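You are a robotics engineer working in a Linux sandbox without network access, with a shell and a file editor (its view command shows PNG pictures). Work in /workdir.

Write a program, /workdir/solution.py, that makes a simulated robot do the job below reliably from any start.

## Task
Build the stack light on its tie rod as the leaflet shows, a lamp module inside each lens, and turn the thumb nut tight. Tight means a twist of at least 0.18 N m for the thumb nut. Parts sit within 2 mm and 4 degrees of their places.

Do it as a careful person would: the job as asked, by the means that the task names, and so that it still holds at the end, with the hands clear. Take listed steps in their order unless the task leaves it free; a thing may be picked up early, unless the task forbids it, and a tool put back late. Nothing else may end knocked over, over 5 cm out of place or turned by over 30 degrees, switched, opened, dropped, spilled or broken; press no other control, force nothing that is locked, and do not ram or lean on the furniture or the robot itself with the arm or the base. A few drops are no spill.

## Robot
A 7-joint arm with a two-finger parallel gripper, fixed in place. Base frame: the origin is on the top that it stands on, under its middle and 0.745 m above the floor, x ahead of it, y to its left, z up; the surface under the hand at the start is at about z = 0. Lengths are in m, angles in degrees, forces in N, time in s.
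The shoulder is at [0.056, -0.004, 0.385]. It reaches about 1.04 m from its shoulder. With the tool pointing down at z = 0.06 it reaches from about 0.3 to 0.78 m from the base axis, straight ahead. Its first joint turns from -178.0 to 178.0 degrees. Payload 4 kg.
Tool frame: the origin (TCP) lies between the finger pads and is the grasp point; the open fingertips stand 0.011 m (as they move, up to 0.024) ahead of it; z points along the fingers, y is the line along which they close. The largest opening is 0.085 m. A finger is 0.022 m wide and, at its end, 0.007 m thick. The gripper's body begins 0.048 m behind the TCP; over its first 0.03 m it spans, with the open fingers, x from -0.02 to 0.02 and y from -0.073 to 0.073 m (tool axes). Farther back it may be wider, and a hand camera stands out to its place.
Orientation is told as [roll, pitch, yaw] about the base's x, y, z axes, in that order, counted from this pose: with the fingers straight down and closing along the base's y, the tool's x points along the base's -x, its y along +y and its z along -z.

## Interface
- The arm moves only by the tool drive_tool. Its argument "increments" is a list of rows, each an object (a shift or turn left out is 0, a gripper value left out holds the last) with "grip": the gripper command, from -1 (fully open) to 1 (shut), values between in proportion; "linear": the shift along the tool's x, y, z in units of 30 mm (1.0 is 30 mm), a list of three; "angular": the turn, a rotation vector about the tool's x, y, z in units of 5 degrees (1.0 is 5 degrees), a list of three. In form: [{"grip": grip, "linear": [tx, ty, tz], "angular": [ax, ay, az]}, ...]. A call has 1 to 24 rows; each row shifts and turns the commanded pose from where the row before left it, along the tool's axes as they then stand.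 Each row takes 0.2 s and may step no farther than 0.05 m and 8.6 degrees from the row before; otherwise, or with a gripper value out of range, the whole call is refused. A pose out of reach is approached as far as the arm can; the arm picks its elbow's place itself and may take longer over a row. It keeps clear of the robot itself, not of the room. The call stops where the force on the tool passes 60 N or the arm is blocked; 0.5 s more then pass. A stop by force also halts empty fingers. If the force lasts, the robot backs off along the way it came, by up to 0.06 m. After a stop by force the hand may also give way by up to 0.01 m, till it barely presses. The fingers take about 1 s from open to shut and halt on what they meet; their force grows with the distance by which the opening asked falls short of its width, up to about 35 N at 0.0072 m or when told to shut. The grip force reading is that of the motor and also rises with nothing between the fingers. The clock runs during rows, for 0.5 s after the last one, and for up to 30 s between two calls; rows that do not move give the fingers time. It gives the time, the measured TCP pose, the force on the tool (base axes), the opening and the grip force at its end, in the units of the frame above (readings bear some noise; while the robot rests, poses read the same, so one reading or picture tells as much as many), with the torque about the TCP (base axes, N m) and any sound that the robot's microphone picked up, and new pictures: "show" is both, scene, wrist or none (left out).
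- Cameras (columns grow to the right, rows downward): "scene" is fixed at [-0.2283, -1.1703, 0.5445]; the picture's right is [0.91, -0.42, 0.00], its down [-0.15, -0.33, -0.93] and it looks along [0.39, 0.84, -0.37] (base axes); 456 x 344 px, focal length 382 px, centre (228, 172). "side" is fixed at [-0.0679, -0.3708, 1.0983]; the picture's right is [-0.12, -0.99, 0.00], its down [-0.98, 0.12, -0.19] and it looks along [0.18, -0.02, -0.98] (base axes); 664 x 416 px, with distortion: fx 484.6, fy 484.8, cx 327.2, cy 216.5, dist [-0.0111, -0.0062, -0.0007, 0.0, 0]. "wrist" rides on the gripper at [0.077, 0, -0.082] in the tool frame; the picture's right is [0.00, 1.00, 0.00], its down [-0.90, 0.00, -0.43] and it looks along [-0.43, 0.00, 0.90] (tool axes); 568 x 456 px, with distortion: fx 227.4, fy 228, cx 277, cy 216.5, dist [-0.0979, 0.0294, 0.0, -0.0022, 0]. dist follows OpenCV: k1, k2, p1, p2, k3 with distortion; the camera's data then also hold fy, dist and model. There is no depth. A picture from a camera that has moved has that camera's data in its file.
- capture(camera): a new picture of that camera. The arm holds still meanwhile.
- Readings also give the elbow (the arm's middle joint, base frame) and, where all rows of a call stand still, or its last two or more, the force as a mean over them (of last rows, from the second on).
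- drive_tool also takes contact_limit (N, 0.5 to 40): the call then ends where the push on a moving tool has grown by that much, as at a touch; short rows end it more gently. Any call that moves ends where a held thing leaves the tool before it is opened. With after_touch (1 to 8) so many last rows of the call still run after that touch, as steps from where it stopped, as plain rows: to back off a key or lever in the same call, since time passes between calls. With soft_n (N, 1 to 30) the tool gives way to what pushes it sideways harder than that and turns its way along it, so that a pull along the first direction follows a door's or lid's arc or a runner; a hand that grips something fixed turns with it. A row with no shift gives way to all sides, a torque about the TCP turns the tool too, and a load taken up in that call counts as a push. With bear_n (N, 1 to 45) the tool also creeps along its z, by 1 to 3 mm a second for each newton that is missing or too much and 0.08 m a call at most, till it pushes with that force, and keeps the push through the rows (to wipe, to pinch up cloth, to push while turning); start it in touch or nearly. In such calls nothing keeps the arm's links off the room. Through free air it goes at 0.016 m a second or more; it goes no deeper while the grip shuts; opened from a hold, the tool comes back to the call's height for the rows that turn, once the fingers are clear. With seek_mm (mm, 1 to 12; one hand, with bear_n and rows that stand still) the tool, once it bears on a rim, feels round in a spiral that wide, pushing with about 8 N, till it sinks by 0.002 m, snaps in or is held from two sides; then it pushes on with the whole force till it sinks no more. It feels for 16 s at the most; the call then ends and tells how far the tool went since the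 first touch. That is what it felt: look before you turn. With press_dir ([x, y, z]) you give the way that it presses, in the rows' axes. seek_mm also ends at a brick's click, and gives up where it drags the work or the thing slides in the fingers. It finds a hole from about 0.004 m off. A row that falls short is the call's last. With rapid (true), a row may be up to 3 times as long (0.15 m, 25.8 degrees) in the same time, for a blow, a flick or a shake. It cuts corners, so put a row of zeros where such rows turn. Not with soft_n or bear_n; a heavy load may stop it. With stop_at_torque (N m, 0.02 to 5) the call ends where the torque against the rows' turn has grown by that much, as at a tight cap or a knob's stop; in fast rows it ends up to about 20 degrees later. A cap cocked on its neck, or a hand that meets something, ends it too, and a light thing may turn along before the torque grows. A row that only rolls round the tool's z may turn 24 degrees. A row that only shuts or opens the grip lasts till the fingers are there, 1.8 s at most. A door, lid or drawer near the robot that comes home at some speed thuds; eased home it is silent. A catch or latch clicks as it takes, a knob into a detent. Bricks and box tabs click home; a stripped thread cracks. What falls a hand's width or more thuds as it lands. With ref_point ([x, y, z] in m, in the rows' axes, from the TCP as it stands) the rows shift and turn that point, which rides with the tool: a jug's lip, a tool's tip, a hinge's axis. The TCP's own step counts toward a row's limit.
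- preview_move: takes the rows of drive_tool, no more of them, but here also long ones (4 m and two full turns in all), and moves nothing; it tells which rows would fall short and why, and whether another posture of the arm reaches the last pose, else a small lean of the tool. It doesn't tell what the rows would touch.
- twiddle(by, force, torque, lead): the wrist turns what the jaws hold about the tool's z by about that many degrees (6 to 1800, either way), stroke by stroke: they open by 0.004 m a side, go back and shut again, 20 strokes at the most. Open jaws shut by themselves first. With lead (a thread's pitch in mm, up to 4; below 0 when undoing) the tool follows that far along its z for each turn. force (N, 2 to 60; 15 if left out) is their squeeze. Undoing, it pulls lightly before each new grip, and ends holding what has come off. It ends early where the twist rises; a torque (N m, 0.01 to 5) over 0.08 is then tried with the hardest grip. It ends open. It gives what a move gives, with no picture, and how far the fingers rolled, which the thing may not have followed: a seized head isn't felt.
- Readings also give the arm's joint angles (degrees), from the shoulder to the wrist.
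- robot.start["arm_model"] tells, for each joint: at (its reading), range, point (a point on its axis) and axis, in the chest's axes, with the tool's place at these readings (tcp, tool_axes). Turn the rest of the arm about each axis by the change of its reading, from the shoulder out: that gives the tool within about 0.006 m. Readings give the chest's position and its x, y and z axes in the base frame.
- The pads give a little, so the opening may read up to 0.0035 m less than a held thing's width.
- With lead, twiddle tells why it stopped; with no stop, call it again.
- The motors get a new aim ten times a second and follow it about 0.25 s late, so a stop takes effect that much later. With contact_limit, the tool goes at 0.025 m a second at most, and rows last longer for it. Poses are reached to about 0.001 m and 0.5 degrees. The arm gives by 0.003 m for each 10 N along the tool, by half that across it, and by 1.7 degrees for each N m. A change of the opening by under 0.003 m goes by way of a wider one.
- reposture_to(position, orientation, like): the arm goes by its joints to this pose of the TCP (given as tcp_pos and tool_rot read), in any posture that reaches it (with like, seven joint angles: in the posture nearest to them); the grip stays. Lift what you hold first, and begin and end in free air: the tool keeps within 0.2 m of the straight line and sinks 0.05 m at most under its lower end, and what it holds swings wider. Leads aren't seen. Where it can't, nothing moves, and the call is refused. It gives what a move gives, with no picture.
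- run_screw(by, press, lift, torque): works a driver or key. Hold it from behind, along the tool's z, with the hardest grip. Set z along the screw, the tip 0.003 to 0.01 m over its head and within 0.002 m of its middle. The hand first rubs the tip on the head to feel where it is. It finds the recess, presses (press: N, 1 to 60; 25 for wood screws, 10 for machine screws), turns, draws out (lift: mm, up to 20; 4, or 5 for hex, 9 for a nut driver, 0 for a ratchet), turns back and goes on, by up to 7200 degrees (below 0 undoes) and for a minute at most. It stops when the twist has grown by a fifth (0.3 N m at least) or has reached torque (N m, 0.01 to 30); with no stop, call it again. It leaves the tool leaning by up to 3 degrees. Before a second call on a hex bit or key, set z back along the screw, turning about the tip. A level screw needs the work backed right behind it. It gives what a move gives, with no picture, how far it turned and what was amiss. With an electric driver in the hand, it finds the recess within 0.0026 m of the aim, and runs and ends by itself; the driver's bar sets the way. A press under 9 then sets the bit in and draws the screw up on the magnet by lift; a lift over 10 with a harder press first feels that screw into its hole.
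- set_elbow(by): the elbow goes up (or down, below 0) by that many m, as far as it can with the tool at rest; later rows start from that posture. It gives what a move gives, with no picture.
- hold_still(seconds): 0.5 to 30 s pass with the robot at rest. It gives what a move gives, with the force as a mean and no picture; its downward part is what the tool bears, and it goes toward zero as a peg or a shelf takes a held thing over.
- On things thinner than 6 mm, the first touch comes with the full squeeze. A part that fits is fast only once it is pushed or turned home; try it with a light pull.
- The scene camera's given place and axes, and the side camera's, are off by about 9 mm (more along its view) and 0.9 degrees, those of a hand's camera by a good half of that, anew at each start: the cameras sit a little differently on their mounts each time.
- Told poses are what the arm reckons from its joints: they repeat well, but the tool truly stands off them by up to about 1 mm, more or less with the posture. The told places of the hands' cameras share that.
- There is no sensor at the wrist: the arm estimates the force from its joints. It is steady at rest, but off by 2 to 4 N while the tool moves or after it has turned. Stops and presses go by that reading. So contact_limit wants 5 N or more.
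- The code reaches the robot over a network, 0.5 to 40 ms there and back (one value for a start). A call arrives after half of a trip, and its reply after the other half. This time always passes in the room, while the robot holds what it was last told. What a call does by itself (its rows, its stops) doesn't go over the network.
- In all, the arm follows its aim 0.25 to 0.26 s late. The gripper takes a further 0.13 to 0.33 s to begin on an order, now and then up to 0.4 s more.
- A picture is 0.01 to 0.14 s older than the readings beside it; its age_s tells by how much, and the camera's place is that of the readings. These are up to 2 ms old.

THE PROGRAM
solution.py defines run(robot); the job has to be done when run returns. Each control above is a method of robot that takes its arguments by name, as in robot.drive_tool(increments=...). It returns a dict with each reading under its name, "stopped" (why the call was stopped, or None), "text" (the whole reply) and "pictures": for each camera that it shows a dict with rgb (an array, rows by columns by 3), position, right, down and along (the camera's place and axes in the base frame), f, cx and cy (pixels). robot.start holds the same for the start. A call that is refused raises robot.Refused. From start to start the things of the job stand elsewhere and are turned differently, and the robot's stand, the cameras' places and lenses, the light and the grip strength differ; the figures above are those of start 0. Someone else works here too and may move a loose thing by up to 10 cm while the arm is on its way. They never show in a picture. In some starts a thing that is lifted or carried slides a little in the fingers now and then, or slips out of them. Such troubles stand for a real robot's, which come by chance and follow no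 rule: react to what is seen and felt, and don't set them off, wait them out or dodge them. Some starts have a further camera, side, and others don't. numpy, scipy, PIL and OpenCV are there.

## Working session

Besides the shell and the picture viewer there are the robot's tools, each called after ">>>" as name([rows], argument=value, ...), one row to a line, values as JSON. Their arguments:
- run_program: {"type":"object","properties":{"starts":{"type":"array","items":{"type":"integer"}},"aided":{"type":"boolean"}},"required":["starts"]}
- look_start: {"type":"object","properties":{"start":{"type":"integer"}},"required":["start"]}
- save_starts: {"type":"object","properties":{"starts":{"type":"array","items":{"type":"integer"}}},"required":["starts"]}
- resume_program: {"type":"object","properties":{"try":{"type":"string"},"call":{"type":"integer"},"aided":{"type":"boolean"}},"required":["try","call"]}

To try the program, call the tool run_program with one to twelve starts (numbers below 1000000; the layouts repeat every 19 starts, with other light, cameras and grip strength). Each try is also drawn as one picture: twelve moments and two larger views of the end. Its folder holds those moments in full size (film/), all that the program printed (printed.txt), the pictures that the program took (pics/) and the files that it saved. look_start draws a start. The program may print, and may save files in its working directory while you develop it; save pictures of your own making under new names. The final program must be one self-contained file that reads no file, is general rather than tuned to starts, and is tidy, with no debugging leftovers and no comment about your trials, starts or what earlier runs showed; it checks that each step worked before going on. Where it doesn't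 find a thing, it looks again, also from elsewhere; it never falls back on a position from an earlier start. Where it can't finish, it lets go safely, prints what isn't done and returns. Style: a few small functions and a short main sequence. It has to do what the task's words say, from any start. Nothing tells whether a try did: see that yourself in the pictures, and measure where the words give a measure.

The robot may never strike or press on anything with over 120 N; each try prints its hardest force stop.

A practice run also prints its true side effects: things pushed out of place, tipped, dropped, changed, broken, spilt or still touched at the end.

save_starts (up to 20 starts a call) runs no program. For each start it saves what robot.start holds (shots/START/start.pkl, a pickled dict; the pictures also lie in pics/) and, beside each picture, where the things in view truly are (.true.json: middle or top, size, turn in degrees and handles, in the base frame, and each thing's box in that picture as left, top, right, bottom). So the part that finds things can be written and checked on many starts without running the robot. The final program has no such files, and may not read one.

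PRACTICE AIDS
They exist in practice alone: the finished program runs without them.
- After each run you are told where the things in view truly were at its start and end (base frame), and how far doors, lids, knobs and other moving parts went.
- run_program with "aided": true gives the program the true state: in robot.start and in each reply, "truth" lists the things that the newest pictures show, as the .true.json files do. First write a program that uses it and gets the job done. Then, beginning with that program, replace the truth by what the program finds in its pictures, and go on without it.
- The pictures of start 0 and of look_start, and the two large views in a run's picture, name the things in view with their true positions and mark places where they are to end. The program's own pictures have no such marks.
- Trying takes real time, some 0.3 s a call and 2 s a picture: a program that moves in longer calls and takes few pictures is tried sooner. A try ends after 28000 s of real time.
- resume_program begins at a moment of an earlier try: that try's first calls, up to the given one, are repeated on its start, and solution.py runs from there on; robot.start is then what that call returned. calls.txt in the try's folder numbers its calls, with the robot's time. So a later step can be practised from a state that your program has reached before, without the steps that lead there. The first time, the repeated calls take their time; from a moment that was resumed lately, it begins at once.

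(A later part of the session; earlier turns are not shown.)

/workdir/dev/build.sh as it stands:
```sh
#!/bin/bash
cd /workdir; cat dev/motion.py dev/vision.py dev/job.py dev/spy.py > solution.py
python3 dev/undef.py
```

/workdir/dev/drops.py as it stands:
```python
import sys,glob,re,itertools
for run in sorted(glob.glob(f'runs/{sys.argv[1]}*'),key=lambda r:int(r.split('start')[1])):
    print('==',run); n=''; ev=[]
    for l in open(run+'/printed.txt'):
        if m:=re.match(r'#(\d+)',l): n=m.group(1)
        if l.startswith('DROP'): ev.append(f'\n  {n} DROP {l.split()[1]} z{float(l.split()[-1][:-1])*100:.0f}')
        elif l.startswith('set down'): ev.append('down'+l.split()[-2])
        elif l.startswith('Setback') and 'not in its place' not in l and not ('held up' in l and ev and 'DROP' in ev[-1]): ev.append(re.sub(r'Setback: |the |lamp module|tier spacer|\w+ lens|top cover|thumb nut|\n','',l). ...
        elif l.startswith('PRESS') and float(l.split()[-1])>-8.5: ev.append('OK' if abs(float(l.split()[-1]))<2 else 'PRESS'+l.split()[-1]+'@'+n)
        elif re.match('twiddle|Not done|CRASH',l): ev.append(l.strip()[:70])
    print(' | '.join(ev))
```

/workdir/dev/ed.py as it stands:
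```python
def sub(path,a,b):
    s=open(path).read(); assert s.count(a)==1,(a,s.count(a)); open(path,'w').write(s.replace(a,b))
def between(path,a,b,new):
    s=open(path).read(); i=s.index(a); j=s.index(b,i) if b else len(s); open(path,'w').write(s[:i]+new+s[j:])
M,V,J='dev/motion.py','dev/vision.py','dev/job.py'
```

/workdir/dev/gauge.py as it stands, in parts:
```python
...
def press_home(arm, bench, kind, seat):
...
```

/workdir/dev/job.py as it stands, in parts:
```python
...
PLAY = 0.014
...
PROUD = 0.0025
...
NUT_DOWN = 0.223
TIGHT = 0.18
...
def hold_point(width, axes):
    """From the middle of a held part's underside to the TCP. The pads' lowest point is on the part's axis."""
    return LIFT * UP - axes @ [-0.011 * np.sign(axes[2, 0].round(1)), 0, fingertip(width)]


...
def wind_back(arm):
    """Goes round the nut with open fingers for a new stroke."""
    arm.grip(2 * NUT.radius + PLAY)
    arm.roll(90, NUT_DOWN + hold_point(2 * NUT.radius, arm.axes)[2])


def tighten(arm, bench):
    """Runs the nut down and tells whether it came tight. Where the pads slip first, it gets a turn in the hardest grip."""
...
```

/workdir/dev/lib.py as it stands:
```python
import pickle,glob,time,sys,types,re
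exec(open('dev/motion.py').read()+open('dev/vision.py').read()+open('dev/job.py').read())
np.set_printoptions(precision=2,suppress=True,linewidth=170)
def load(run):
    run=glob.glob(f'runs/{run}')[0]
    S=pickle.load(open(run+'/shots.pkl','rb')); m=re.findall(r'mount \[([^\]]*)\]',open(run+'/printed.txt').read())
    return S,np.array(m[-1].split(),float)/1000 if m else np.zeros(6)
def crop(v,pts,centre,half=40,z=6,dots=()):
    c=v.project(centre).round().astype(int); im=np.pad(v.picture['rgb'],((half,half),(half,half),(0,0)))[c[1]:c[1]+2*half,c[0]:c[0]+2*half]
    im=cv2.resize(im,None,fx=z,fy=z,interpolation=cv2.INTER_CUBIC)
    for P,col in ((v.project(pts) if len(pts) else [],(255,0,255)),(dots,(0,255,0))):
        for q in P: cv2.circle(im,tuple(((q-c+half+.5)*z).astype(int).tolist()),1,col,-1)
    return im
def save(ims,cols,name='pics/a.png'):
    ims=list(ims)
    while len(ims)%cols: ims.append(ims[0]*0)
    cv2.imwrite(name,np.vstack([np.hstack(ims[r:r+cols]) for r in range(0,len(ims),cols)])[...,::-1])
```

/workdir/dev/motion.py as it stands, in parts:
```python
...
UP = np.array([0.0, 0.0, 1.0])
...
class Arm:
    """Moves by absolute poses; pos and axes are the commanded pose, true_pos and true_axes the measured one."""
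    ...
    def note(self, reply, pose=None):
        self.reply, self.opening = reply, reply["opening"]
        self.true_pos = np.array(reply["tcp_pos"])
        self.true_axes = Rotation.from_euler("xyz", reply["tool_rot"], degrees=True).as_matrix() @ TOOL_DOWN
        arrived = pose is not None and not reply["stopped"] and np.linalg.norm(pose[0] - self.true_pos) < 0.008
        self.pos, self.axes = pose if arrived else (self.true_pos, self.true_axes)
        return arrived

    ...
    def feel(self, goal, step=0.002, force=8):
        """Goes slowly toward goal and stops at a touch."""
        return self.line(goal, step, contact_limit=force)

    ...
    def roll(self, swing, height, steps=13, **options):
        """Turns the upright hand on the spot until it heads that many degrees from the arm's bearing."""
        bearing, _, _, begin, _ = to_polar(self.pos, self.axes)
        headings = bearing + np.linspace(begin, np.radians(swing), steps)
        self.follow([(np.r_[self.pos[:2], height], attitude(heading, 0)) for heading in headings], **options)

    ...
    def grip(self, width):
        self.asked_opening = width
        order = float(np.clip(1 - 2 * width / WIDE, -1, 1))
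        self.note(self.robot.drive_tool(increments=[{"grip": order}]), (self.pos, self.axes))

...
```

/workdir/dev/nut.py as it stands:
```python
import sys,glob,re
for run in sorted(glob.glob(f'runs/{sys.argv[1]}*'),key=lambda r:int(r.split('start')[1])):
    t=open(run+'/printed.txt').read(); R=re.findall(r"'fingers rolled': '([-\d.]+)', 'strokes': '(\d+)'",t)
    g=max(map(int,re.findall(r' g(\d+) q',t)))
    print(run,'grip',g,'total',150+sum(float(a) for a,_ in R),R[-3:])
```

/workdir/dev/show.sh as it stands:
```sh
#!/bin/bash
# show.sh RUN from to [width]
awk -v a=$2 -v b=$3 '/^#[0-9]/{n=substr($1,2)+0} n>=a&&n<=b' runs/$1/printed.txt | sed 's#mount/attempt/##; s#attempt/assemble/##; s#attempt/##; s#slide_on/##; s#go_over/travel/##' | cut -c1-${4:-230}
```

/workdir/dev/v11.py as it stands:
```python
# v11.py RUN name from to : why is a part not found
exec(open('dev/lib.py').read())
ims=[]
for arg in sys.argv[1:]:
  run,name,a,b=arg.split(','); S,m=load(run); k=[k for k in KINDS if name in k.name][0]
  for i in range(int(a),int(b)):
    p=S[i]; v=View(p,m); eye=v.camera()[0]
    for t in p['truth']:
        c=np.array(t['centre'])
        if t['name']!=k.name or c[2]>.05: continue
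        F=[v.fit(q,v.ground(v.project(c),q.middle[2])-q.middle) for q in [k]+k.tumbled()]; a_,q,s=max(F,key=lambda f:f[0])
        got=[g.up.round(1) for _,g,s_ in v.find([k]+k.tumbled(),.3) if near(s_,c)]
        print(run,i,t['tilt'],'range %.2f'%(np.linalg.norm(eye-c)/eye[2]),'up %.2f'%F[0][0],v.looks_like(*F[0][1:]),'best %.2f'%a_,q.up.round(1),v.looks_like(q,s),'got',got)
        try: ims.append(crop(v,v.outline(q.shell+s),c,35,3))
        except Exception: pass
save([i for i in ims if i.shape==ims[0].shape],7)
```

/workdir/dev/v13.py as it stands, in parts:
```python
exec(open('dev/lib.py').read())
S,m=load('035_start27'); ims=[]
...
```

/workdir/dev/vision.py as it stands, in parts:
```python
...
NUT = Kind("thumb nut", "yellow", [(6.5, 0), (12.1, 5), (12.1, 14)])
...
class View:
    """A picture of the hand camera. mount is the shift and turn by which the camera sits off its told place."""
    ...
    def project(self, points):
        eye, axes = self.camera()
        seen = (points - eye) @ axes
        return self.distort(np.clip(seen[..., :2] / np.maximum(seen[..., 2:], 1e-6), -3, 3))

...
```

```bash
cd /workdir; dev/build.sh; python3 dev/drops.py 037; for s in 1 4 6 11 16 30; do echo == $s; grep GAUGE runs/037_start$s/printed.txt; done; python3 dev/nut.py 037 | grep -v "total 150"
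```

```text
unused set()
== runs/037_start1
OK | OK | OK | OK | OK | OK | OK | 
  267 DROP yellow z30 | down0.8726646259971648 | is not where it was@326 | OK | 
  385 DROP tier z27 | OK | OK | OK | OK | OK | twiddle 12 the twist at the wrist rose to the torque asked for 0.2489 | OK
== runs/037_start2
OK | OK | 
  108 DROP tier z30 | OK | OK | 
  204 DROP green z30 | down0.8726646259971648 | is not where it was@255 | OK | OK | 
  336 DROP lamp z23 | OK | 
  403 DROP yellow z30 | OK | hand met something beside@423 | slipped out of fingers@480 | no is to be seen@533 | no is to be seen@585 | no is to be seen@652 | no is to be seen@746 | no is to be seen@798 | Not done: still to be fitted are tier spacer, lamp module, red lens, t
== runs/037_start4
OK | OK | 
  108 DROP tier z28 | slipped out of fingers@112 | OK | 
  133 DROP lamp z30 | OK | OK | OK | 
  230 DROP lamp z30 | OK | OK | 
  328 DROP tier z30 | OK | OK | 
  454 DROP red z23 | OK | 
  502 DROP top z20 | OK | OK | twiddle 11 the twist at the wrist rose to the torque asked for 0.2493 | OK
== runs/037_start5

  58 DROP lamp z30 | OK | 
  112 DROP white z30 | no is to be seen@171 | no is to be seen@223 | no is to be seen@275 | no is to be seen@327 | no is to be seen@379 | no is to be seen@431 | no is to be seen@483 | Not done: still to be fitted are white lens, tier spacer, lamp module,
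== runs/037_start6
OK | 
  90 DROP white z28 | slipped out of fingers@93 | OK | OK | OK | OK | OK | 
  220 DROP lamp z26 | OK | 
  289 DROP yellow z30 | OK | OK | down-0.6981317007977318 | down-0.6981317007977318 | OK | 
  500 DROP red z20 | OK | OK | OK | twiddle 11 the twist at the wrist rose to the torque asked for 0.2477 | OK
== runs/037_start8
OK | OK | 
  142 DROP tier z30 | OK | OK | OK | OK | 
  308 DROP lamp z28 | slipped out of fingers@311 | OK | 
  335 DROP yellow z30 | is out of reach@372 | is out of reach@393 | is out of reach@430 | is out of reach@451 | is out of reach@488 | is out of reach@509 | is out of reach@546 | Not done: still to be fitted are yellow lens, tier spacer, lamp module
== runs/037_start10

  57 DROP lamp z30 | OK | 
  110 DROP white z20 | OK | 
  177 DROP tier z30 | OK | OK | OK | OK | OK | OK | OK | is out of reach@390 | is out of reach@407 | is out of reach@419 | is out of reach@452 | is out of reach@464 | is out of reach@490 | is out of reach@506 | is out of reach@532 | Not done: still to be fitted are lamp module, red lens, top cover, thu
== runs/037_start11
OK | 
  86 DROP white z28 | slipped out of fingers@89 | OK | OK | OK | OK | OK | OK | OK | OK | OK | OK | OK | OK | twiddle 11 the twist at the wrist rose to the torque asked for 0.2486 | OK
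== runs/037_start16
OK | 
  100 DROP white z30 | OK | OK | OK | OK | 
  266 DROP tier z30 | OK | OK | OK | OK | 
  466 DROP lamp z30 | down0.8726646259971648 | is not where it was@535 | down0.8726646259971648 | is not where it was@592 | OK | OK | OK | OK | twiddle 11 the twist at the wrist rose to the torque asked for 0.2486 | OK
== runs/037_start17
OK | OK | arm was held up on its way@128 | down0.9 | OK | 
  179 DROP lamp z26 | OK | 
  227 DROP green z20 | OK | OK | OK | OK | 
  364 DROP tier z30 | OK | 
  415 DROP lamp z28 | slipped out of fingers@418 | OK | 
  440 DROP red z30 | no is to be seen@486 | no is to be seen@535 | no is to be seen@584 | no is to be seen@633 | no is to be seen@682 | no is to be seen@729 | no is to be seen@778 | Not done: still to be fitted are red lens, top cover, thumb nut
== runs/037_start30
OK | OK | OK | 
  135 DROP lamp z30 | OK | OK | 
  234 DROP tier z23 | OK | does not stay in one place@325 | OK | 
  394 DROP yellow z30 | OK | OK | down0.8726646259971648 | OK | OK | 
  589 DROP top z30 | OK | 
  651 DROP thumb z30 | OK | twiddle 12 the twist at the wrist rose to the torque asked for 0.2493 | OK
== runs/037_start34

  56 DROP lamp z30 | OK | OK | OK | 
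  179 DROP lamp z28 | slipped out of fingers@182 | OK | OK | OK | 
  256 DROP lamp z30 | OK | no is to be seen@358 | no is to be seen@414 | no is to be seen@470 | no is to be seen@526 | no is to be seen@582 | no is to be seen@638 | no is to be seen@694 | no is to be seen@750 | Not done: still to be fitted are yellow lens, tier spacer, lamp module
== 1
GAUGE start [82.0]
GAUGE 0 0.1 [0.29, 0.09, 0.06, -0.01] [0.05, 0.01, 0.04, 0.03] 0.075 [73.0]
GAUGE 1 0.22 [0.06, 0.0, 0.03, 0.0] [0.02, 0.03, 0.0, 0.01] 0.007 [72.0]
GAUGE 2 0.05 [0.26, 0.15, 0.15, 0.19] [0.01, 0.02, 0.03, 0.06] 0.158 [71.0]
GAUGE 3 0.09 [0.33, 0.23, 0.25, 0.22] [0.09, 0.14, 0.11, 0.06] 0.158 [70.0]
GAUGE 4 0.09 [0.1, 0.02, 0.12, 0.07] [0.05, 0.07, 0.03, 0.07] 0.022 [70.0]
GAUGE 5 0.16 [0.3, 0.1, -0.06, 0.0] [0.24, 0.26, 0.23, 0.2] -0.147 [69.0]
== 4
GAUGE start [-10.0]
GAUGE 0 -0.08 [0.12, -0.02, -0.01, -0.16] [-0.18, -0.14, -0.16, -0.21] 0.155 [-25.0]
GAUGE 1 -0.11 [0.26, 0.22, -0.07, 0.1] [-0.08, -0.05, -0.01, 0.01] 0.16 [-39.0]
GAUGE 2 0.1 [0.37, 0.1, 0.26, 0.13] [-0.02, 0.0, 0.01, -0.03] 0.225 [-52.0]
GAUGE 3 0.1 [0.17, 0.14, 0.02, 0.15] [0.03, 0.04, -0.02, 0.03] 0.1 [-53.0]
GAUGE 4 0.01 [0.38, 0.08, 0.03, 0.07] [0.05, 0.1, 0.11, 0.1] 0.05 [-54.0]
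GAUGE 5 0.13 [0.35, 0.19, -0.15, 0.12] [-0.05, -0.01, 0.01, 0.0] 0.14 [-54.0]
== 6
GAUGE start [11.0]
GAUGE 0 0.03 [0.16, 0.2, 0.17, 0.08] [0.02, 0.03, 0.07, 0.05] 0.11 [11.0]
GAUGE 1 0.02 [0.23, 0.18, 0.23, 0.19] [0.22, 0.18, 0.14, 0.13] 0.04 [10.0]
GAUGE 2 0.07 [0.11, 0.06, 0.1, 0.11] [0.16, 0.17, 0.18, 0.18] -0.077 [10.0]
GAUGE 3 0.17 [0.19, 0.07, 0.11, 0.07] [0.12, 0.14, 0.14, 0.11] -0.018 [9.0]
GAUGE 4 0.08 [0.16, 0.11, 0.09, -0.04] [0.02, 0.03, -0.01, -0.01] 0.073 [9.0]
GAUGE 5 0.11 [0.29, 0.34, 0.23, 0.11] [0.17, 0.14, 0.12, 0.12] 0.105 [8.0]
== 11
GAUGE start [114.0]
GAUGE 0 0.15 [0.25, 0.15, 0.03, 0.1] [0.01, -0.02, -0.01, -0.04] 0.148 [109.0]
GAUGE 1 -0.08 [0.49, 0.19, 0.25, 0.29] [0.16, 0.16, 0.16, 0.16] 0.145 [96.0]
GAUGE 2 0.06 [0.19, 0.13, 0.23, 0.15] [0.15, 0.13, 0.21, 0.28] -0.017 [86.0]
GAUGE 3 0.09 [0.18, 0.23, 0.13, -0.04] [0.15, 0.11, 0.11, 0.05] 0.02 [86.0]
GAUGE 4 0.19 [0.46, 0.45, 0.1, 0.34] [0.13, 0.09, 0.15, 0.15] 0.208 [85.0]
GAUGE 5 0.23 [0.26, -0.03, 0.19, 0.1] [0.12, 0.22, 0.17, 0.14] -0.032 [84.0]
== 16
GAUGE start [-11.0]
GAUGE 0 0.01 [0.27, 0.12, 0.14, -0.04] [-0.08, -0.08, -0.1, -0.07] 0.205 [-16.0]
GAUGE 1 0.06 [0.37, 0.28, -0.09, 0.14] [-0.06, -0.07, -0.06, -0.07] 0.24 [-29.0]
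GAUGE 2 0.06 [0.28, 0.24, 0.22, 0.17] [-0.02, -0.05, -0.03, -0.03] 0.26 [-40.0]
GAUGE 3 0.01 [0.05, -0.02, -0.09, -0.01] [0.05, -0.01, 0.0, 0.01] -0.03 [-41.0]
GAUGE 4 0.01 [0.56, -0.02, -0.04, 0.23] [-0.04, -0.02, -0.04, -0.02] 0.212 [-43.0]
GAUGE 5 0.13 [0.12, -0.02, -0.1, -0.07] [-0.13, -0.13, -0.11, -0.12] 0.105 [-44.0]
== 30
GAUGE start [88.0]
GAUGE 0 -0.11 [0.23, 0.11, 0.14, 0.15] [0.04, 0.04, 0.02, 0.01] 0.13 [81.0]
GAUGE 1 -0.04 [0.2, 0.08, -0.19, -0.14] [-0.12, -0.08, -0.1, -0.05] 0.075 [70.0]
GAUGE 2 -0.09 [0.19, 0.02, 0.03, -0.01] [-0.01, 0.01, 0.02, 0.0] 0.052 [69.0]
GAUGE 3 -0.25 [0.38, 0.22, 0.23, 0.36] [-0.11, -0.13, -0.13, -0.14] 0.425 [68.0]
GAUGE 4 -0.02 [0.09, 0.01, 0.03, 0.22] [0.06, 0.05, 0.04, 0.1] 0.025 [68.0]
GAUGE 5 0.25 [0.41, 0.33, 0.13, 0.4] [0.0, 0.02, 0.07, 0.05] 0.282 [68.0]
runs/037_start1 grip 34 total 2311.0 [('180.0', '2'), ('180.0', '2'), ('1.0', '2')]
runs/037_start4 grip 44 total 2282.0 [('180.0', '2'), ('180.0', '2'), ('152.0', '3')]
runs/037_start6 grip 21 total 2281.0 [('180.0', '2'), ('180.0', '2'), ('151.0', '3')]
runs/037_start11 grip 42 total 2282.0 [('180.0', '2'), ('180.0', '2'), ('152.0', '3')]
runs/037_start16 grip 38 total 2282.0 [('180.0', '2'), ('180.0', '2'), ('152.0', '3')]
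runs/037_start30 grip 43 total 2405.0 [('180.0', '2'), ('180.0', '3'), ('95.0', '3')]
```

```bash
cd /workdir && cat > dev/nut2.py <<'E'
import sys,glob,re,pickle
for pat in sys.argv[1:]:
  for run in sorted(glob.glob(f'runs/{pat}*'),key=lambda r:int(r.split('start')[1])):
    t=open(run+'/printed.txt').read(); R=re.findall(r"'fingers rolled': '([-\d.]+)'",t)
    if not R: continue
    S=pickle.load(open(run+'/shots.pkl','rb'))
    Y=[q['yaw'] for p in S for q in p['truth'] or [] if 'nut' in q['name'] and q['centre'][2]>.2]
    print(run,'grip',max(map(int,re.findall(r' g(\d+) q',t))),'rolled',sum(map(float,R)),Y[:1],[2160+(Y[0]-y)%360 for y in Y[1:]], 'hard' if 'too hard' in t else '')
E
python3 dev/nut2.py 025 033 036 037; ls runs/036_start10; grep -il "crack\|sound" runs/037*/printed.txt; grep -ho "'sound[^}]*" runs/037_start{1,4,6,11,16,30}/printed.txt | cut -c1-80 | sort | uniq -c
```

```text
runs/025_start2 grip 23 rolled 2187.0 [117.0] [2234.0, 2270.0] hard
runs/025_start3 grip 26 rolled 2197.0 [-28.0] [2249.0, 2302.0] hard
runs/025_start4 grip 44 rolled 2228.0 [120.0] [2281.0, 2349.0] 
runs/025_start5 grip 44 rolled 2233.0 [-165.0] [2275.0, 2342.0] 
runs/025_start6 grip 21 rolled 2197.0 [131.0] [2238.0, 2276.0] hard
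runs/025_start8 grip 34 rolled 2237.0 [172.0] [2277.0, 2324.0] 
runs/033_start1 grip 32 rolled 2227.0 [176.0] [] 
runs/033_start3 grip 26 rolled 2208.0 [-32.0] [] 
runs/033_start7 grip 25 rolled 2203.0 [179.0] [2519.0] 
runs/033_start9 grip 26 rolled 2250.0 [41.0] [] 
runs/033_start10 grip 24 rolled 2150.0 [46.0] [] hard
runs/033_start11 grip 42 rolled 2233.0 [-122.0] [] 
runs/033_start12 grip 34 rolled 2207.0 [127.0] [] 
runs/033_start13 grip 29 rolled 2197.0 [120.0] [] hard
runs/033_start14 grip 26 rolled 2203.0 [-42.0] [] 
runs/033_start15 grip 25 rolled 2197.0 [10.0] [2160.0] hard
runs/033_start16 grip 38 rolled 2213.0 [120.0] [] 
runs/033_start17 grip 44 rolled 4900.0 [-179.0] [2400.0, 2427.0] 
runs/036_start7 grip 25 rolled 2132.0 [178.0] [] 
runs/036_start10 grip 21 rolled 2108.0 [46.0] [] 
runs/036_start13 grip 26 rolled 2123.0 [122.0] [] 
runs/036_start15 grip 22 rolled 2132.0 [10.0] [] 
runs/036_start17 grip 44 rolled 2162.0 [-179.0] [] 
runs/036_start20 grip 40 rolled 2151.0 [-144.0] [] 
runs/036_start22 grip 32 rolled 2132.0 [-21.0] [] 
runs/036_start26 grip 31 rolled 2132.0 [179.0] [] 
runs/036_start31 grip 38 rolled 2108.0 [-114.0] [] 
runs/036_start32 grip 24 rolled 2132.0 [122.0] [] 
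runs/036_start33 grip 40 rolled 2132.0 [-25.0] [] 
runs/036_start34 grip 20 rolled 2108.0 [10.0] [2160.0] 
runs/037_start1 grip 34 rolled 2161.0 [-144.0] [2294.0, 2303.0, 2304.0, 2305.0, 2306.0, 2306.0, 2307.0] 
runs/037_start4 grip 44 rolled 2132.0 [126.0] [2296.0, 2311.0, 2325.0, 2338.0, 2339.0, 2340.0, 2340.0] 
runs/037_start6 grip 21 rolled 2131.0 [132.0] [2281.0, 2281.0, 2282.0, 2282.0, 2283.0, 2283.0, 2284.0] 
runs/037_start11 grip 42 rolled 2132.0 [-118.0] [2288.0, 2293.0, 2306.0, 2316.0, 2316.0, 2317.0, 2318.0] 
runs/037_start16 grip 38 rolled 2132.0 [118.0] [2160.0, 2160.0, 2160.0, 2289.0, 2294.0, 2307.0, 2318.0, 2319.0, 2321.0, 2322.0] 
runs/037_start30 grip 43 rolled 2255.0 [-110.0] [2322.0, 2329.0, 2340.0, 2341.0, 2342.0, 2342.0, 2342.0] 
calls.txt
film
film.png
pics
printed.txt
shots.pkl
solution.py
```

```bash
cd /workdir
cat dev/f.sh; dev/f.sh 037_start2 395 485 | cut -c1-210
```

```text
#!/bin/bash
dev/show.sh $1 $2 $3 400 | grep -v 'sweep\|/grip\|rise\|press_home' | sed 's/fetch.//; s/ q\[[^]]*\] / /; s/tier //g; s/ module//g; s/pick.choose.//' | tr -d "'," | tr -s ' ' | cut -c1-${4:-150}
#398 pick/line t729.7 p[102.3 -489.0 79.7] F[-0.9 -0.3 0.6] o59.6 g0 
#399 pick/view PIC 45 [(spacer [0.301 -0.487 0.014] 162)]
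close yellow lens [ 96.5 -496.3 0. ] 0.98 -0.19
#400 pick/line t730.5 p[101.7 -488.2 73.4] F[-0.1 0.3 0.5] o59.6 g0 
#401 pick/feel/line t733.0 p[102.0 -488.8 25.1] F[-1.5 -1.1 -0.6] o59.6 g0 
DROP yellow lens 4 [0.249 -0.4768 0.3002]
Setback: the arm was held up on its way
#407 empty_hand/view PIC 46 [(spacer [0.301 -0.487 0.014] 162)]
PRESS yellow lens -0.5
plan spacer [ 299.8 -486.1 0. ] [0. 0. 1.] 0.9 -0.017204366685509054
#416 pick/view PIC 47 [(spacer [0.301 -0.487 0.014] 162)]
plan spacer [ 299.8 -487.2 0. ] [0. 0. 1.] 0.9 -0.018004012175843603
#420 pick/line t768.1 p[305.2 -478.3 79.8] F[0.9 -0.2 -0.4] o61.9 g0 
#421 pick/view PIC 48 [(spacer [0.301 -0.487 0.014] 162)]
close spacer [ 300.3 -487.4 0. ] 0.41 0.82
#422 pick/line t769.0 p[305.8 -478.9 73.4] F[1.0 0.5 1.4] o61.9 g0 
#423 pick/feel/line t770.4 p[305.5 -478.7 63.9] F[2.3 1.9 1.8] o62.5 g0 STOP 
Setback: the hand met something beside the spacer
#427 empty_hand/view PIC 49 [(spacer [0.301 -0.487 0.014] 162) (green lens [0.117 -0.519 0.023] 90) (spacer [0.042 -0.567 0.009] 180) (yellow lens [-0
PRESS spacer -10.0
Setback: the spacer is not in its place
plan spacer [ 41.8 -567.2 0. ] [0. 0. 1.] 0.9 0.011376317099650627
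#438 pick/view PIC 50 [(spacer [0.301 -0.487 0.014] 162) (green lens [0.117 -0.519 0.023] 90) (spacer [0.042 -0.567 0.009] 180) (yellow lens [-0.571 -
plan spacer [ 42.1 -566.9 0. ] [0. 0. 1.] 0.9 0.01199821943029275
#442 pick/line t804.0 p[47.2 -559.6 79.7] F[1.9 -1.4 1.1] o61.2 g0 
#443 pick/view PIC 51 [(spacer [0.301 -0.487 0.014] 162) (green lens [0.117 -0.519 0.023] 90) (spacer [0.042 -0.567 0.009] 180) (yellow lens [-0.571 -
close spacer [ 42.1 -566.7 0. ] 0.84 -0.42
#444 pick/line t804.9 p[47.4 -559.8 73.0] F[1.4 -1.2 1.0] o61.2 g0 
#445 pick/feel/line t807.4 p[47.7 -558.9 25.3] F[-0.9 -1.1 1.3] o61.2 g0 
#450 line t815.5 p[249.2 -476.5 279.6] F[-1.0 0.1 0.0] o46.8 g22 
#451 check_held/view PIC 52 [(spacer [0.301 -0.487 0.014] 162) (green lens [0.117 -0.519 0.023] 90) (spacer [0.246 -0.485 0.263] 180) (yellow lens [-0
held spacer [0.2 0.1 0. ] 0.42 -0.71 TRUE [([-1.0 -0.0 -0.0] 180)]
#452 feel/line t819.3 p[249.4 -476.7 202.1] F[1.0 0.1 0.7] o46.8 g22 
#453 feel/line t821.4 p[249.3 -476.5 188.4] F[0.6 0.0 -0.2] o46.8 g22 
SEAT spacer -4.0 0.0468
PRESS spacer -9.7
Setback: the spacer is not in its place
plan spacer [ 300.1 -487.3 0. ] [0. 0. 1.] 0.9 -0.02140120435076462
#462 pick/view PIC 53 [(spacer [0.301 -0.487 0.014] 162) (green lens [0.117 -0.519 0.023] 90) (spacer [0.246 -0.485 0.096] 180) (yellow lens [-0.571 -
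plan spacer [ 299.8 -487.5 0. ] [0. 0. 1.] 0.9 -0.021001425348259186
#466 pick/line t841.6 p[306.3 -478.9 79.8] F[3.0 2.3 2.1] o62.8 g0 
#467 pick/view PIC 54 [(spacer [0.301 -0.487 0.014] 162) (green lens [0.117 -0.519 0.023] 90) (spacer [0.246 -0.485 0.096] 180) (yellow lens [-0.571 -
close spacer [ 299.9 -487.5 0. ] 0.46 0.67
#468 pick/line t842.5 p[305.2 -478.5 72.6] F[2.7 1.5 2.0] o62.5 g0 
#469 pick/feel/line t845.0 p[304.8 -480.5 28.2] F[0.2 0.1 4.7] o62.5 g1 
#474 line t852.2 p[249.2 -477.2 283.5] F[-1.9 -0.3 -1.1] o47.2 g22 
#475 check_held/view PIC 55 [(spacer [0.246 -0.485 0.269] 160) (green lens [0.117 -0.519 0.023] 90) (spacer [0.246 -0.484 0.096] 180) (yellow lens [-0
held spacer [0.9 0.2 0. ] 0.35 0.47 TRUE [([-0.0 -0.0 6.0] 160)]
#476 feel/line t855.3 p[249.7 -479.2 236.9] F[2.6 -4.0 -4.9] o45.2 g13 STOP 
SEAT spacer 40.1 0.0452
#477 check_held/view PIC 56 [(spacer [0.248 -0.486 0.232] 159) (green lens [0.117 -0.519 0.023] 90) (spacer [0.246 -0.484 0.096] 180) (yellow lens [-0
held spacer [-0.4 -0.2 0. ] 0.0 1.84 TRUE [([-2.0 0.0 16.0] 159)]
#478 seek t866.0 p[249.5 -480.2 233.8] F[2.3 -0.9 0.4] o45.5 g14 STOP {the tool went since the first touch: [-0.0002 -0.0008 -0.0031] stopped in row 2
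#479 seek t866.7 p[249.3 -480.2 234.2] F[2.6 -1.9 -3.9] o45.5 g14 
#480 feel/line t868.7 p[249.4 -480.2 208.0] F[0.3 0.0 1.2] o52.7 g0 STOP {stopped in row 3: the held thing left the tool; the commanded pose is now th
SEAT spacer 11.2 0.0527
Setback: the spacer slipped out of the fingers
#484 empty_hand/view PIC 57 [(spacer [0.247 -0.485 0.114] 180) (green lens [0.117 -0.519 0.023] 90) (spacer [0.246 -0.484 0.096] 180) (yellow lens [-0
```

```bash
cd /workdir && dev/f.sh 037_start10 375 392 | cut -c1-170; grep "PIC" runs/037_start17/printed.txt | awk '{print $1,$4}' | tr '\n' ' ' | cut -c380-640; for r in 10,110,120 15,316,324 20,166,175; do IFS=, read s a b <<< $r; dev/show.sh 036_start$s $a $b 330 | grep -B1 "left the tool" | cut -c1-250; done
```

```text
#382 line t723.0 p[493.8 159.6 279.1] F[0.8 0.5 0.9] o46.4 g18 
#383 check_held/view PIC 45 [(spacer [0.503 0.155 0.096] 180) (lamp [0.805 0.27 0.014] 90) (spacer [0.502 0.156 0.264] 0)]
held spacer [-0.1 0.5 0. ] 0.54 -0.14 TRUE [([-1.0 -1.0 1.0] 0)]
#384 feel/line t726.8 p[493.6 159.2 201.2] F[1.4 -0.5 -0.3] o46.4 g19 
#385 feel/line t728.9 p[494.0 159.3 190.3] F[-1.2 0.2 5.5] o46.4 g19 
SEAT spacer -1.6 0.0464
PRESS spacer -0.9
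plan lamp [803.7 272.7 0. ] [1. 0.2 0. ] 0.9 -inf
Setback: the lamp is out of reach
 #394 51 #405 52 #410 53 #417 54 #422 55 #431 56 #436 57 #444 58 #459 59 #463 60 #467 61 #471 62 #482 63 #485 64 #489 65 #504 66 #508 67 #512 68 #516 69 #527 70 #531 71 #534 72 #538 73 #553 74 #557 75 #561 76 #565 77 #576 78 #580 79 #583 80 #587 81 #602 82 #606
#117 fetch/pick/grip t247.4 p[614.4 220.5 25.3] F[-0.2 -1.9 0.1] o46.0 g14 q[44 78 0 63 -126 -68 41]   
#118 rise/line t249.3 p[613.9 217.5 205.0] F[-2.0 -2.0 -3.6] o38.8 g0 q[43 60 -2 69 -128 -77 51] STOP {'stopped in row 7': 'the held thing left the tool; the commanded pose is now the measured one'} 
#322 fetch/pick/grip t567.7 p[527.5 363.7 24.4] F[-0.1 -0.5 0.1] o46.9 g22 q[36 69 -4 118 -6 -57 4]   
#323 rise/line t570.5 p[527.2 364.4 300.5] F[-0.1 -1.1 -0.7] o39.3 g0 q[39 26 -1 121 -13 -18 10] STOP {'stopped in row 8': 'the held thing left the tool; the commanded pose is now the measured one'} 
#172 fetch/pick/grip t333.3 p[354.5 308.1 24.3] F[-0.1 -0.1 -1.7] o46.0 g39 q[79 70 0 125 -68 -55 -19]   
#173 rise/line t335.1 p[354.5 307.4 200.1] F[-0.4 -0.1 -2.5] o38.0 g0 q[80 40 1 133 -86 -48 10] STOP {'stopped in row 7': 'the held thing left the tool; the commanded pose is now the measured one'} 
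```

```bash
cd /workdir && python3 dev/v11.py 037_start17,red,58,66
```

```text
037_start17 58 90 range 1.34 up 0.41 False best 0.45 [-0.3  1.   0. ] True got [array([1. , 0.1, 0. ])]
037_start17 59 90 range 1.64 up nan False best nan [0. 0. 1.] False got []
037_start17 60 90 range 1.33 up nan False best nan [0. 0. 1.] False got []
037_start17 61 90 range 1.36 up nan False best nan [0. 0. 1.] False got []
037_start17 62 90 range 1.15 up 0.00 False best 0.00 [0. 0. 1.] False got []
037_start17 63 90 range 1.42 up 0.02 False best 0.04 [-0.9  0.3  0. ] False got []
037_start17 64 90 range 1.34 up 0.36 False best 0.43 [-0.3  1.   0. ] True got [array([-0.3,  1. ,  0. ])]
037_start17 65 90 range 1.34 up 0.38 False best 0.43 [-0.3  1.   0. ] True got [array([-0.3,  1. ,  0. ])]<string>:254: RuntimeWarning: overflow encountered in multiply
<string>:254: RuntimeWarning: invalid value encountered in multiply
<string>:254: RuntimeWarning: invalid value encountered in matmul
<string>:253: RuntimeWarning: overflow encountered in square
```

View /workdir/pics/a.png

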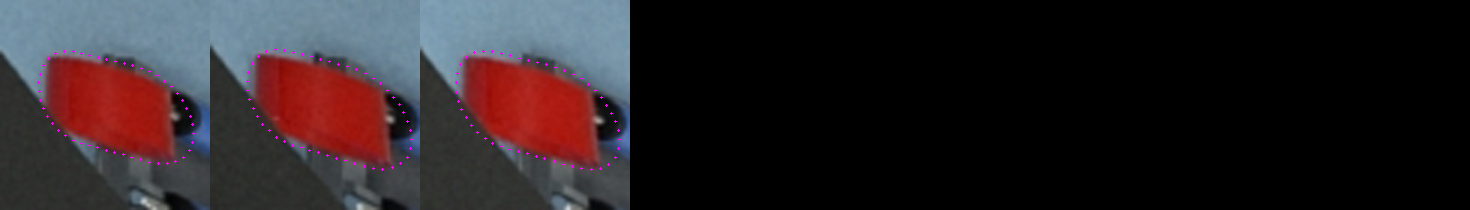

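```bash
cd /workdir && cat > dev/res_nut2.py <<'E'


def run(robot):
    arm = Arm(robot)
    def yaw(tag):
        r = robot.capture(camera='wrist'); print('YAW', tag, [t['yaw'] for t in r.get('truth') or [] if 'nut' in t['name']], arm.reply['stopped'] or '')
    def show(tag):
        r = arm.reply; print('  ', tag, r['torque'], r['contact_force'], r['opening'], r['gripper_force'], r['tcp_pos'], r['stopped'] or '')
    wind_back(arm); yaw('start')
    for steps in (48, 24, 12, 9, 9, 24):
        arm.grip(0); show('gripped'); arm.roll(-90 if steps < 20 else 0, arm.pos[2], steps=steps); show('turned'); wind_back(arm); yaw(steps)
    for force in (60, 60):
        arm.note(robot.twiddle(by=180, force=force, torque=1.0, lead=0)); print(arm.reply['text'][-500:]); wind_back(arm); yaw('twiddle')
E
cat dev/motion.py dev/vision.py dev/job.py dev/res_nut2.py > solution.py; sed -n 449,453p runs/036_start34/calls.txt
```

```text
449 882.9 s drive_tool
450 886.4 s drive_tool
451 905.2 s twiddle
452 905.9 s drive_tool
453 906.9 s drive_tool
```

>>> resume_program(try="036_start34", call=451, aided=true)

```text
start 34: the program ran to its end; ended at 1003 s after 42 calls; force stops 0; side effects: none; picture: runs/038_start34/film.png
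truly, at the start (base frame, m): lamp module middle [0.678, 0.092, 0.011], turned -136.0 degrees; white lens middle [0.462, 0.1, 0.016], turned -40.0 degrees; tier spacer middle [0.443, 0.299, 0.009], turned -13.0 degrees; lamp module middle [0.559, 0.305, 0.011], turned -86.0 degrees; green lens middle [0.725, -0.001, 0.016], turned 79.0 degrees; tier spacer middle [0.805, 0.262, 0.009], turned 154.0 degrees; lamp module middle [0.294, 0.286, 0.011], turned -5.0 degrees; yellow lens middle [0.588, 0.171, 0.016], turned 74.0 degrees; tier spacer middle [0.536, 0.371, 0.009], turned 158.0 degrees; lamp module middle [0.68, 0.146, 0.011], turned 65.0 degrees; red lens middle [0.557, 0.064, 0.016], turned 159.0 degrees; top cover middle [0.37, 0.074, 0.009], turned 105.0 degrees; thumb nut middle [0.638, 0.275, 0.007], turned 10.0 degrees
truly, at the end (base frame, m): lamp module middle [0.485, 0.196, 0.155], turned -81.0 degrees; white lens middle [0.486, 0.196, 0.076], turned -30.0 degrees; tier spacer middle [0.485, 0.195, 0.096], turned -18.0 degrees; lamp module middle [0.485, 0.195, 0.116], turned -106.0 degrees; green lens middle [0.485, 0.196, 0.116], turned 124.0 degrees; tier spacer middle [0.485, 0.196, 0.136], turned 144.0 degrees; lamp module middle [0.486, 0.196, 0.076], turned -25.0 degrees; yellow lens middle [0.485, 0.196, 0.155], turned -75.0 degrees; tier spacer middle [0.486, 0.195, 0.175], turned 97.0 degrees; lamp module middle [0.485, 0.196, 0.195], turned 17.0 degrees; red lens middle [0.485, 0.196, 0.195], turned 143.0 degrees; top cover middle [0.485, 0.196, 0.215], turned 117.0 degrees; thumb nut middle [0.485, 0.196, 0.23], turned -135.0 degrees; stack light leaflet middle [0.49, 0.523, 0.133], turned 2.0 degrees
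YAW start [-113.0] 
   gripped [-0.13, 0.19, -0.09] [-1.2, 1.2, 1.6] 0.0252 22.7 [0.4851, 0.1958, 0.2489] 
   turned [0.21, 0.05, 0.01] [-0.5, -2.6, 0.2] 0.026 22.6 [0.4847, 0.1956, 0.249] 
YAW 48 [-122.0] 
   gripped [0.17, -0.03, 0.01] [-0.2, 1.0, -0.8] 0.026 23.0 [0.4852, 0.1953, 0.2493] 
   turned [-0.03, 0.19, 0.1] [0.3, -0.3, -0.1] 0.026 22.5 [0.4853, 0.1959, 0.2488] 
YAW 24 [-124.0] 
   gripped [-0.04, 0.1, 0.15] [-0.5, 1.2, -0.3] 0.026 23.1 [0.485, 0.1957, 0.2492] 
   turned [-0.02, 0.26, 0.21] [0.8, -2.8, -0.7] 0.026 22.7 [0.4853, 0.1953, 0.2478] 
YAW 12 [-125.0] 
   gripped [0.15, 0.27, 0.05] [0.9, 1.2, 1.1] 0.026 23.0 [0.4851, 0.1956, 0.2498] 
   turned [-0.02, 0.36, 0.2] [-0.7, -0.4, -0.3] 0.026 22.7 [0.4845, 0.1968, 0.2479] 
YAW 9 [-127.0] 
   gripped [-0.17, 0.31, -0.01] [-1.3, 0.4, 1.3] 0.026 23.2 [0.4854, 0.1955, 0.2498] 
   turned [0.38, 0.27, 0.1] [-0.2, 3.3, -4.4] 0.026 22.8 [0.4845, 0.1966, 0.2478] 
YAW 9 [-129.0] 
   gripped [0.06, -0.09, 0.09] [-0.9, 1.8, -0.4] 0.026 22.3 [0.485, 0.1957, 0.2494] 
   turned [0.15, 0.25, 0.27] [1.1, -0.2, -0.2] 0.0256 22.6 [0.4854, 0.1959, 0.2489] 
YAW 24 [-131.0] 
t: 984.7
tcp_pos: [0.4827, 0.199, 0.2497]
tool_rot: [-0.2, -0.1, 115.3]
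contact_force: [0.1, 0.1, 0.5]
mean force: [1.25, 0.17, -0.05]
torque: [0.1, 0.06, 0.05]
opening: 0.04
gripper_force: 0.0
joint angles: [32.5, 30.7, 11.2, 96.4, -7.2, 53.5, -83.3]
elbow: [0.2449, 0.1109, 0.746]
chest position: [-0.0001, -0.0, 0.3849]
chest axes: [[1.0, 0.0, 0.0], [0.0, 1.0, 0.0], [0.0, 0.0, 1.0]]
fingers rolled: 180.0
strokes: 2
YAW twiddle [-133.0] 
t: 999.2
tcp_pos: [0.4867, 0.1938, 0.2492]
tool_rot: [0.1, -0.2, 115.2]
contact_force: [-0.5, -0.6, 0.0]
mean force: [-0.44, -0.13, -0.11]
torque: [0.19, -0.1, -0.01]
opening: 0.0388
gripper_force: 0.1
joint angles: [32.1, 31.0, 12.0, 95.9, -7.9, 54.0, -82.0]
elbow: [0.2481, 0.111, 0.7452]
chest position: [-0.0001, -0.0, 0.3849]
chest axes: [[1.0, 0.0, 0.0], [0.0, 1.0, 0.0], [0.0, 0.0, 1.0]]
fingers rolled: 180.0
strokes: 2
YAW twiddle [-135.0]
```

```bash
cd /workdir && python3 - <<'E'
exec(open('dev/ed.py').read())
between(J,'def tighten','def take_off','''def tighten(arm, bench):
    """Runs the nut down and tells whether it came tight. Its last turn, in the hardest grip, is longer if the pads slipped."""
    arm.grip(2 * NUT.radius + PLAY)
    arm.feel(bench.rod + NUT_DOWN * UP + hold_point(2 * NUT.radius, arm.axes), 0.005)
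    for _ in range(18):
        wind_back(arm)
        arm.note(arm.robot.twiddle(by=180, force=15, torque=TIGHT + 0.07, lead=1.0))
        why = arm.reply["stopped"] or ""
        if why: print('twiddle', _, why, arm.pos[2])  #DEV
        if "nothing" in why:
            return False
        tight = "torque asked" in why or any(float(twist) > TIGHT for twist in re.findall(r"([\\d.]+) N m", why))
        if tight:
            break
    wind_back(arm)
    arm.grip(0)
    arm.roll(70 if "torque asked" in why else 0, arm.pos[2], steps=24)
    return press_home(arm, bench, NUT, NUT_DOWN) < PROUD and tight


''')
E
dev/build.sh; grep -h "nothing" runs/03[3-7]*/printed.txt | cut -c1-300 | head -3
```

```text
unused set()
# survey/look_around/travel/sweep/reposture reposture_to REFUSED it found no way there; nothing moved
# survey/find_base/reposture reposture_to REFUSED it found no way there; nothing moved
# survey/find_base/sweep/reposture reposture_to REFUSED it found no way there; nothing moved
```

```bash
cd /workdir && dev/show.sh 037_start17 122 131 330 | cut -c1-330; dev/f.sh 037_start30 285 326 | cut -c1-150
```

```text
#122 fetch/pick/line t233.4 p[386.3 482.3 72.5] F[0.5 1.0 -0.3] o60.7 g0 q[75 80 -4 46 -135 -88 42]  {'stops so far': '2'} 
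#123 fetch/pick/feel/line t236.0 p[387.2 482.1 23.9] F[-0.4 -1.0 1.3] o60.7 g0 q[75 86 -3 41 -136 -86 42]  {'stops so far': '2'} 
#124 fetch/pick/grip t237.8 p[386.4 482.4 24.4] F[-1.2 -1.3 0.8] o45.6 g42 q[75 86 -3 42 -136 -86 42]  {'stops so far': '2'} 
#125 rise/line t239.9 p[386.6 481.6 300.4] F[0.0 -1.6 0.7] o45.6 g43 q[75 61 -4 46 -136 -102 56]  {'stops so far': '2'} 
#126 sweep t242.4 p[334.5 473.5 300.3] F[0.1 -1.5 -0.1] o45.6 g42 q[80 40 -9 91 -119 -71 52]  {'stops so far': '2'} 
#127 sweep/reposture t243.4 p[334.3 473.7 299.6] F[-1.3 -0.6 0.3] o45.6 g42 q[84 40 -3 91 -122 -68 53]  {'stops so far': '2'} 
#128 sweep t246.1 p[245.5 462.0 299.3] F[-0.1 -1.4 -0.1] o45.6 g43 q[89 26 -6 121 -97 -48 44] STOP {'stops so far': '3', 'stopped in row 10': "the arm was blocked (arm near the robot's body); the commanded pose is now the measured one"} 
Setback: the arm was held up on its way
#129 empty_hand/feel/line t246.8 p[245.7 462.1 300.6] F[-0.1 0.5 -0.1] o45.6 g43 q[89 26 -6 121 -97 -48 45]  {'stops so far': '3'} 
set down tier spacer [0.22  0.676 0.   ] 0.9 0.011531134372707183
#130 empty_hand/set_down/sweep t250.1 p[212.9 669.9 299.4] F[-0.1 -0.9 0.2] o45.6 g42 q[88 42 -10 90 -99 -46 66]  {'stops so far': '3'} 
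#131 empty_hand/set_down/sweep/reposture t251.1 p[212.3 670.4 299.9] F[-0.5 -0.3 0.7] o45.6 g42 q[92 42 -3 90 -102 -42 68]  {'stops so far': '3'} 
#289 pick/view PIC 39 [(lamp [0.309 -0.344 0.014] 90)]
plan lamp [ 305.9 -346.6 0. ] [0.8 0.6 0. ] 0 -0.010255694604844715
#292 pick/view PIC 40 [(lamp [0.309 -0.344 0.014] 90)]
plan lamp [ 292.5 -365.4 0. ] [0. 0. 1.] 0.9 -0.020981307706373527
#307 pick/view PIC 41 [(lamp [0.309 -0.344 0.014] 90)]
plan lamp [ 292.7 -366.1 0. ] [0. 0. 1.] 0 -0.0013862905245409889
#322 pick/view PIC 42 [(lamp [0.309 -0.344 0.014] 90)]
plan lamp [ 305.7 -346.6 0. ] [0.8 0.6 0. ] 0 -0.010226275863621861
#325 pick/view PIC 43 [(lamp [0.309 -0.344 0.014] 90)]
Setback: the lamp does not stay in one place
```

```bash
cd /workdir && cat > dev/leaf.py <<'E'
exec(open('dev/lib.py').read())
best={}
for run in sorted(glob.glob('runs/03[3567]*')):
    n=int(run.split('start')[1]); S,m=load(run[5:])
    for p in S:
        for t in p['truth'] or []:
            if 'leaf' in t['name']:
                v=View.__new__(View); v.picture=p; v.mount=m
                c=np.array(t['centre']); q=v.project(c); d=np.linalg.norm(q-[277,150])
                if d<best.get(n%19,(1e9,))[0]: best[n%19]=(d,p,q,n)
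ims=[]
for k in sorted(best):
    d,p,q,n=best[k]; x,y=q.astype(int); im=np.pad(p['rgb'],((200,200),(200,200),(0,0)))[y+50:y+350,x+20:x+380].copy(); cv2.putText(im,str(n),(4,20),0,.7,(255,0,255),2); ims.append(im)
print(len(ims)); save(ims,5)
E
python3 dev/leaf.py
```

```text
19
```

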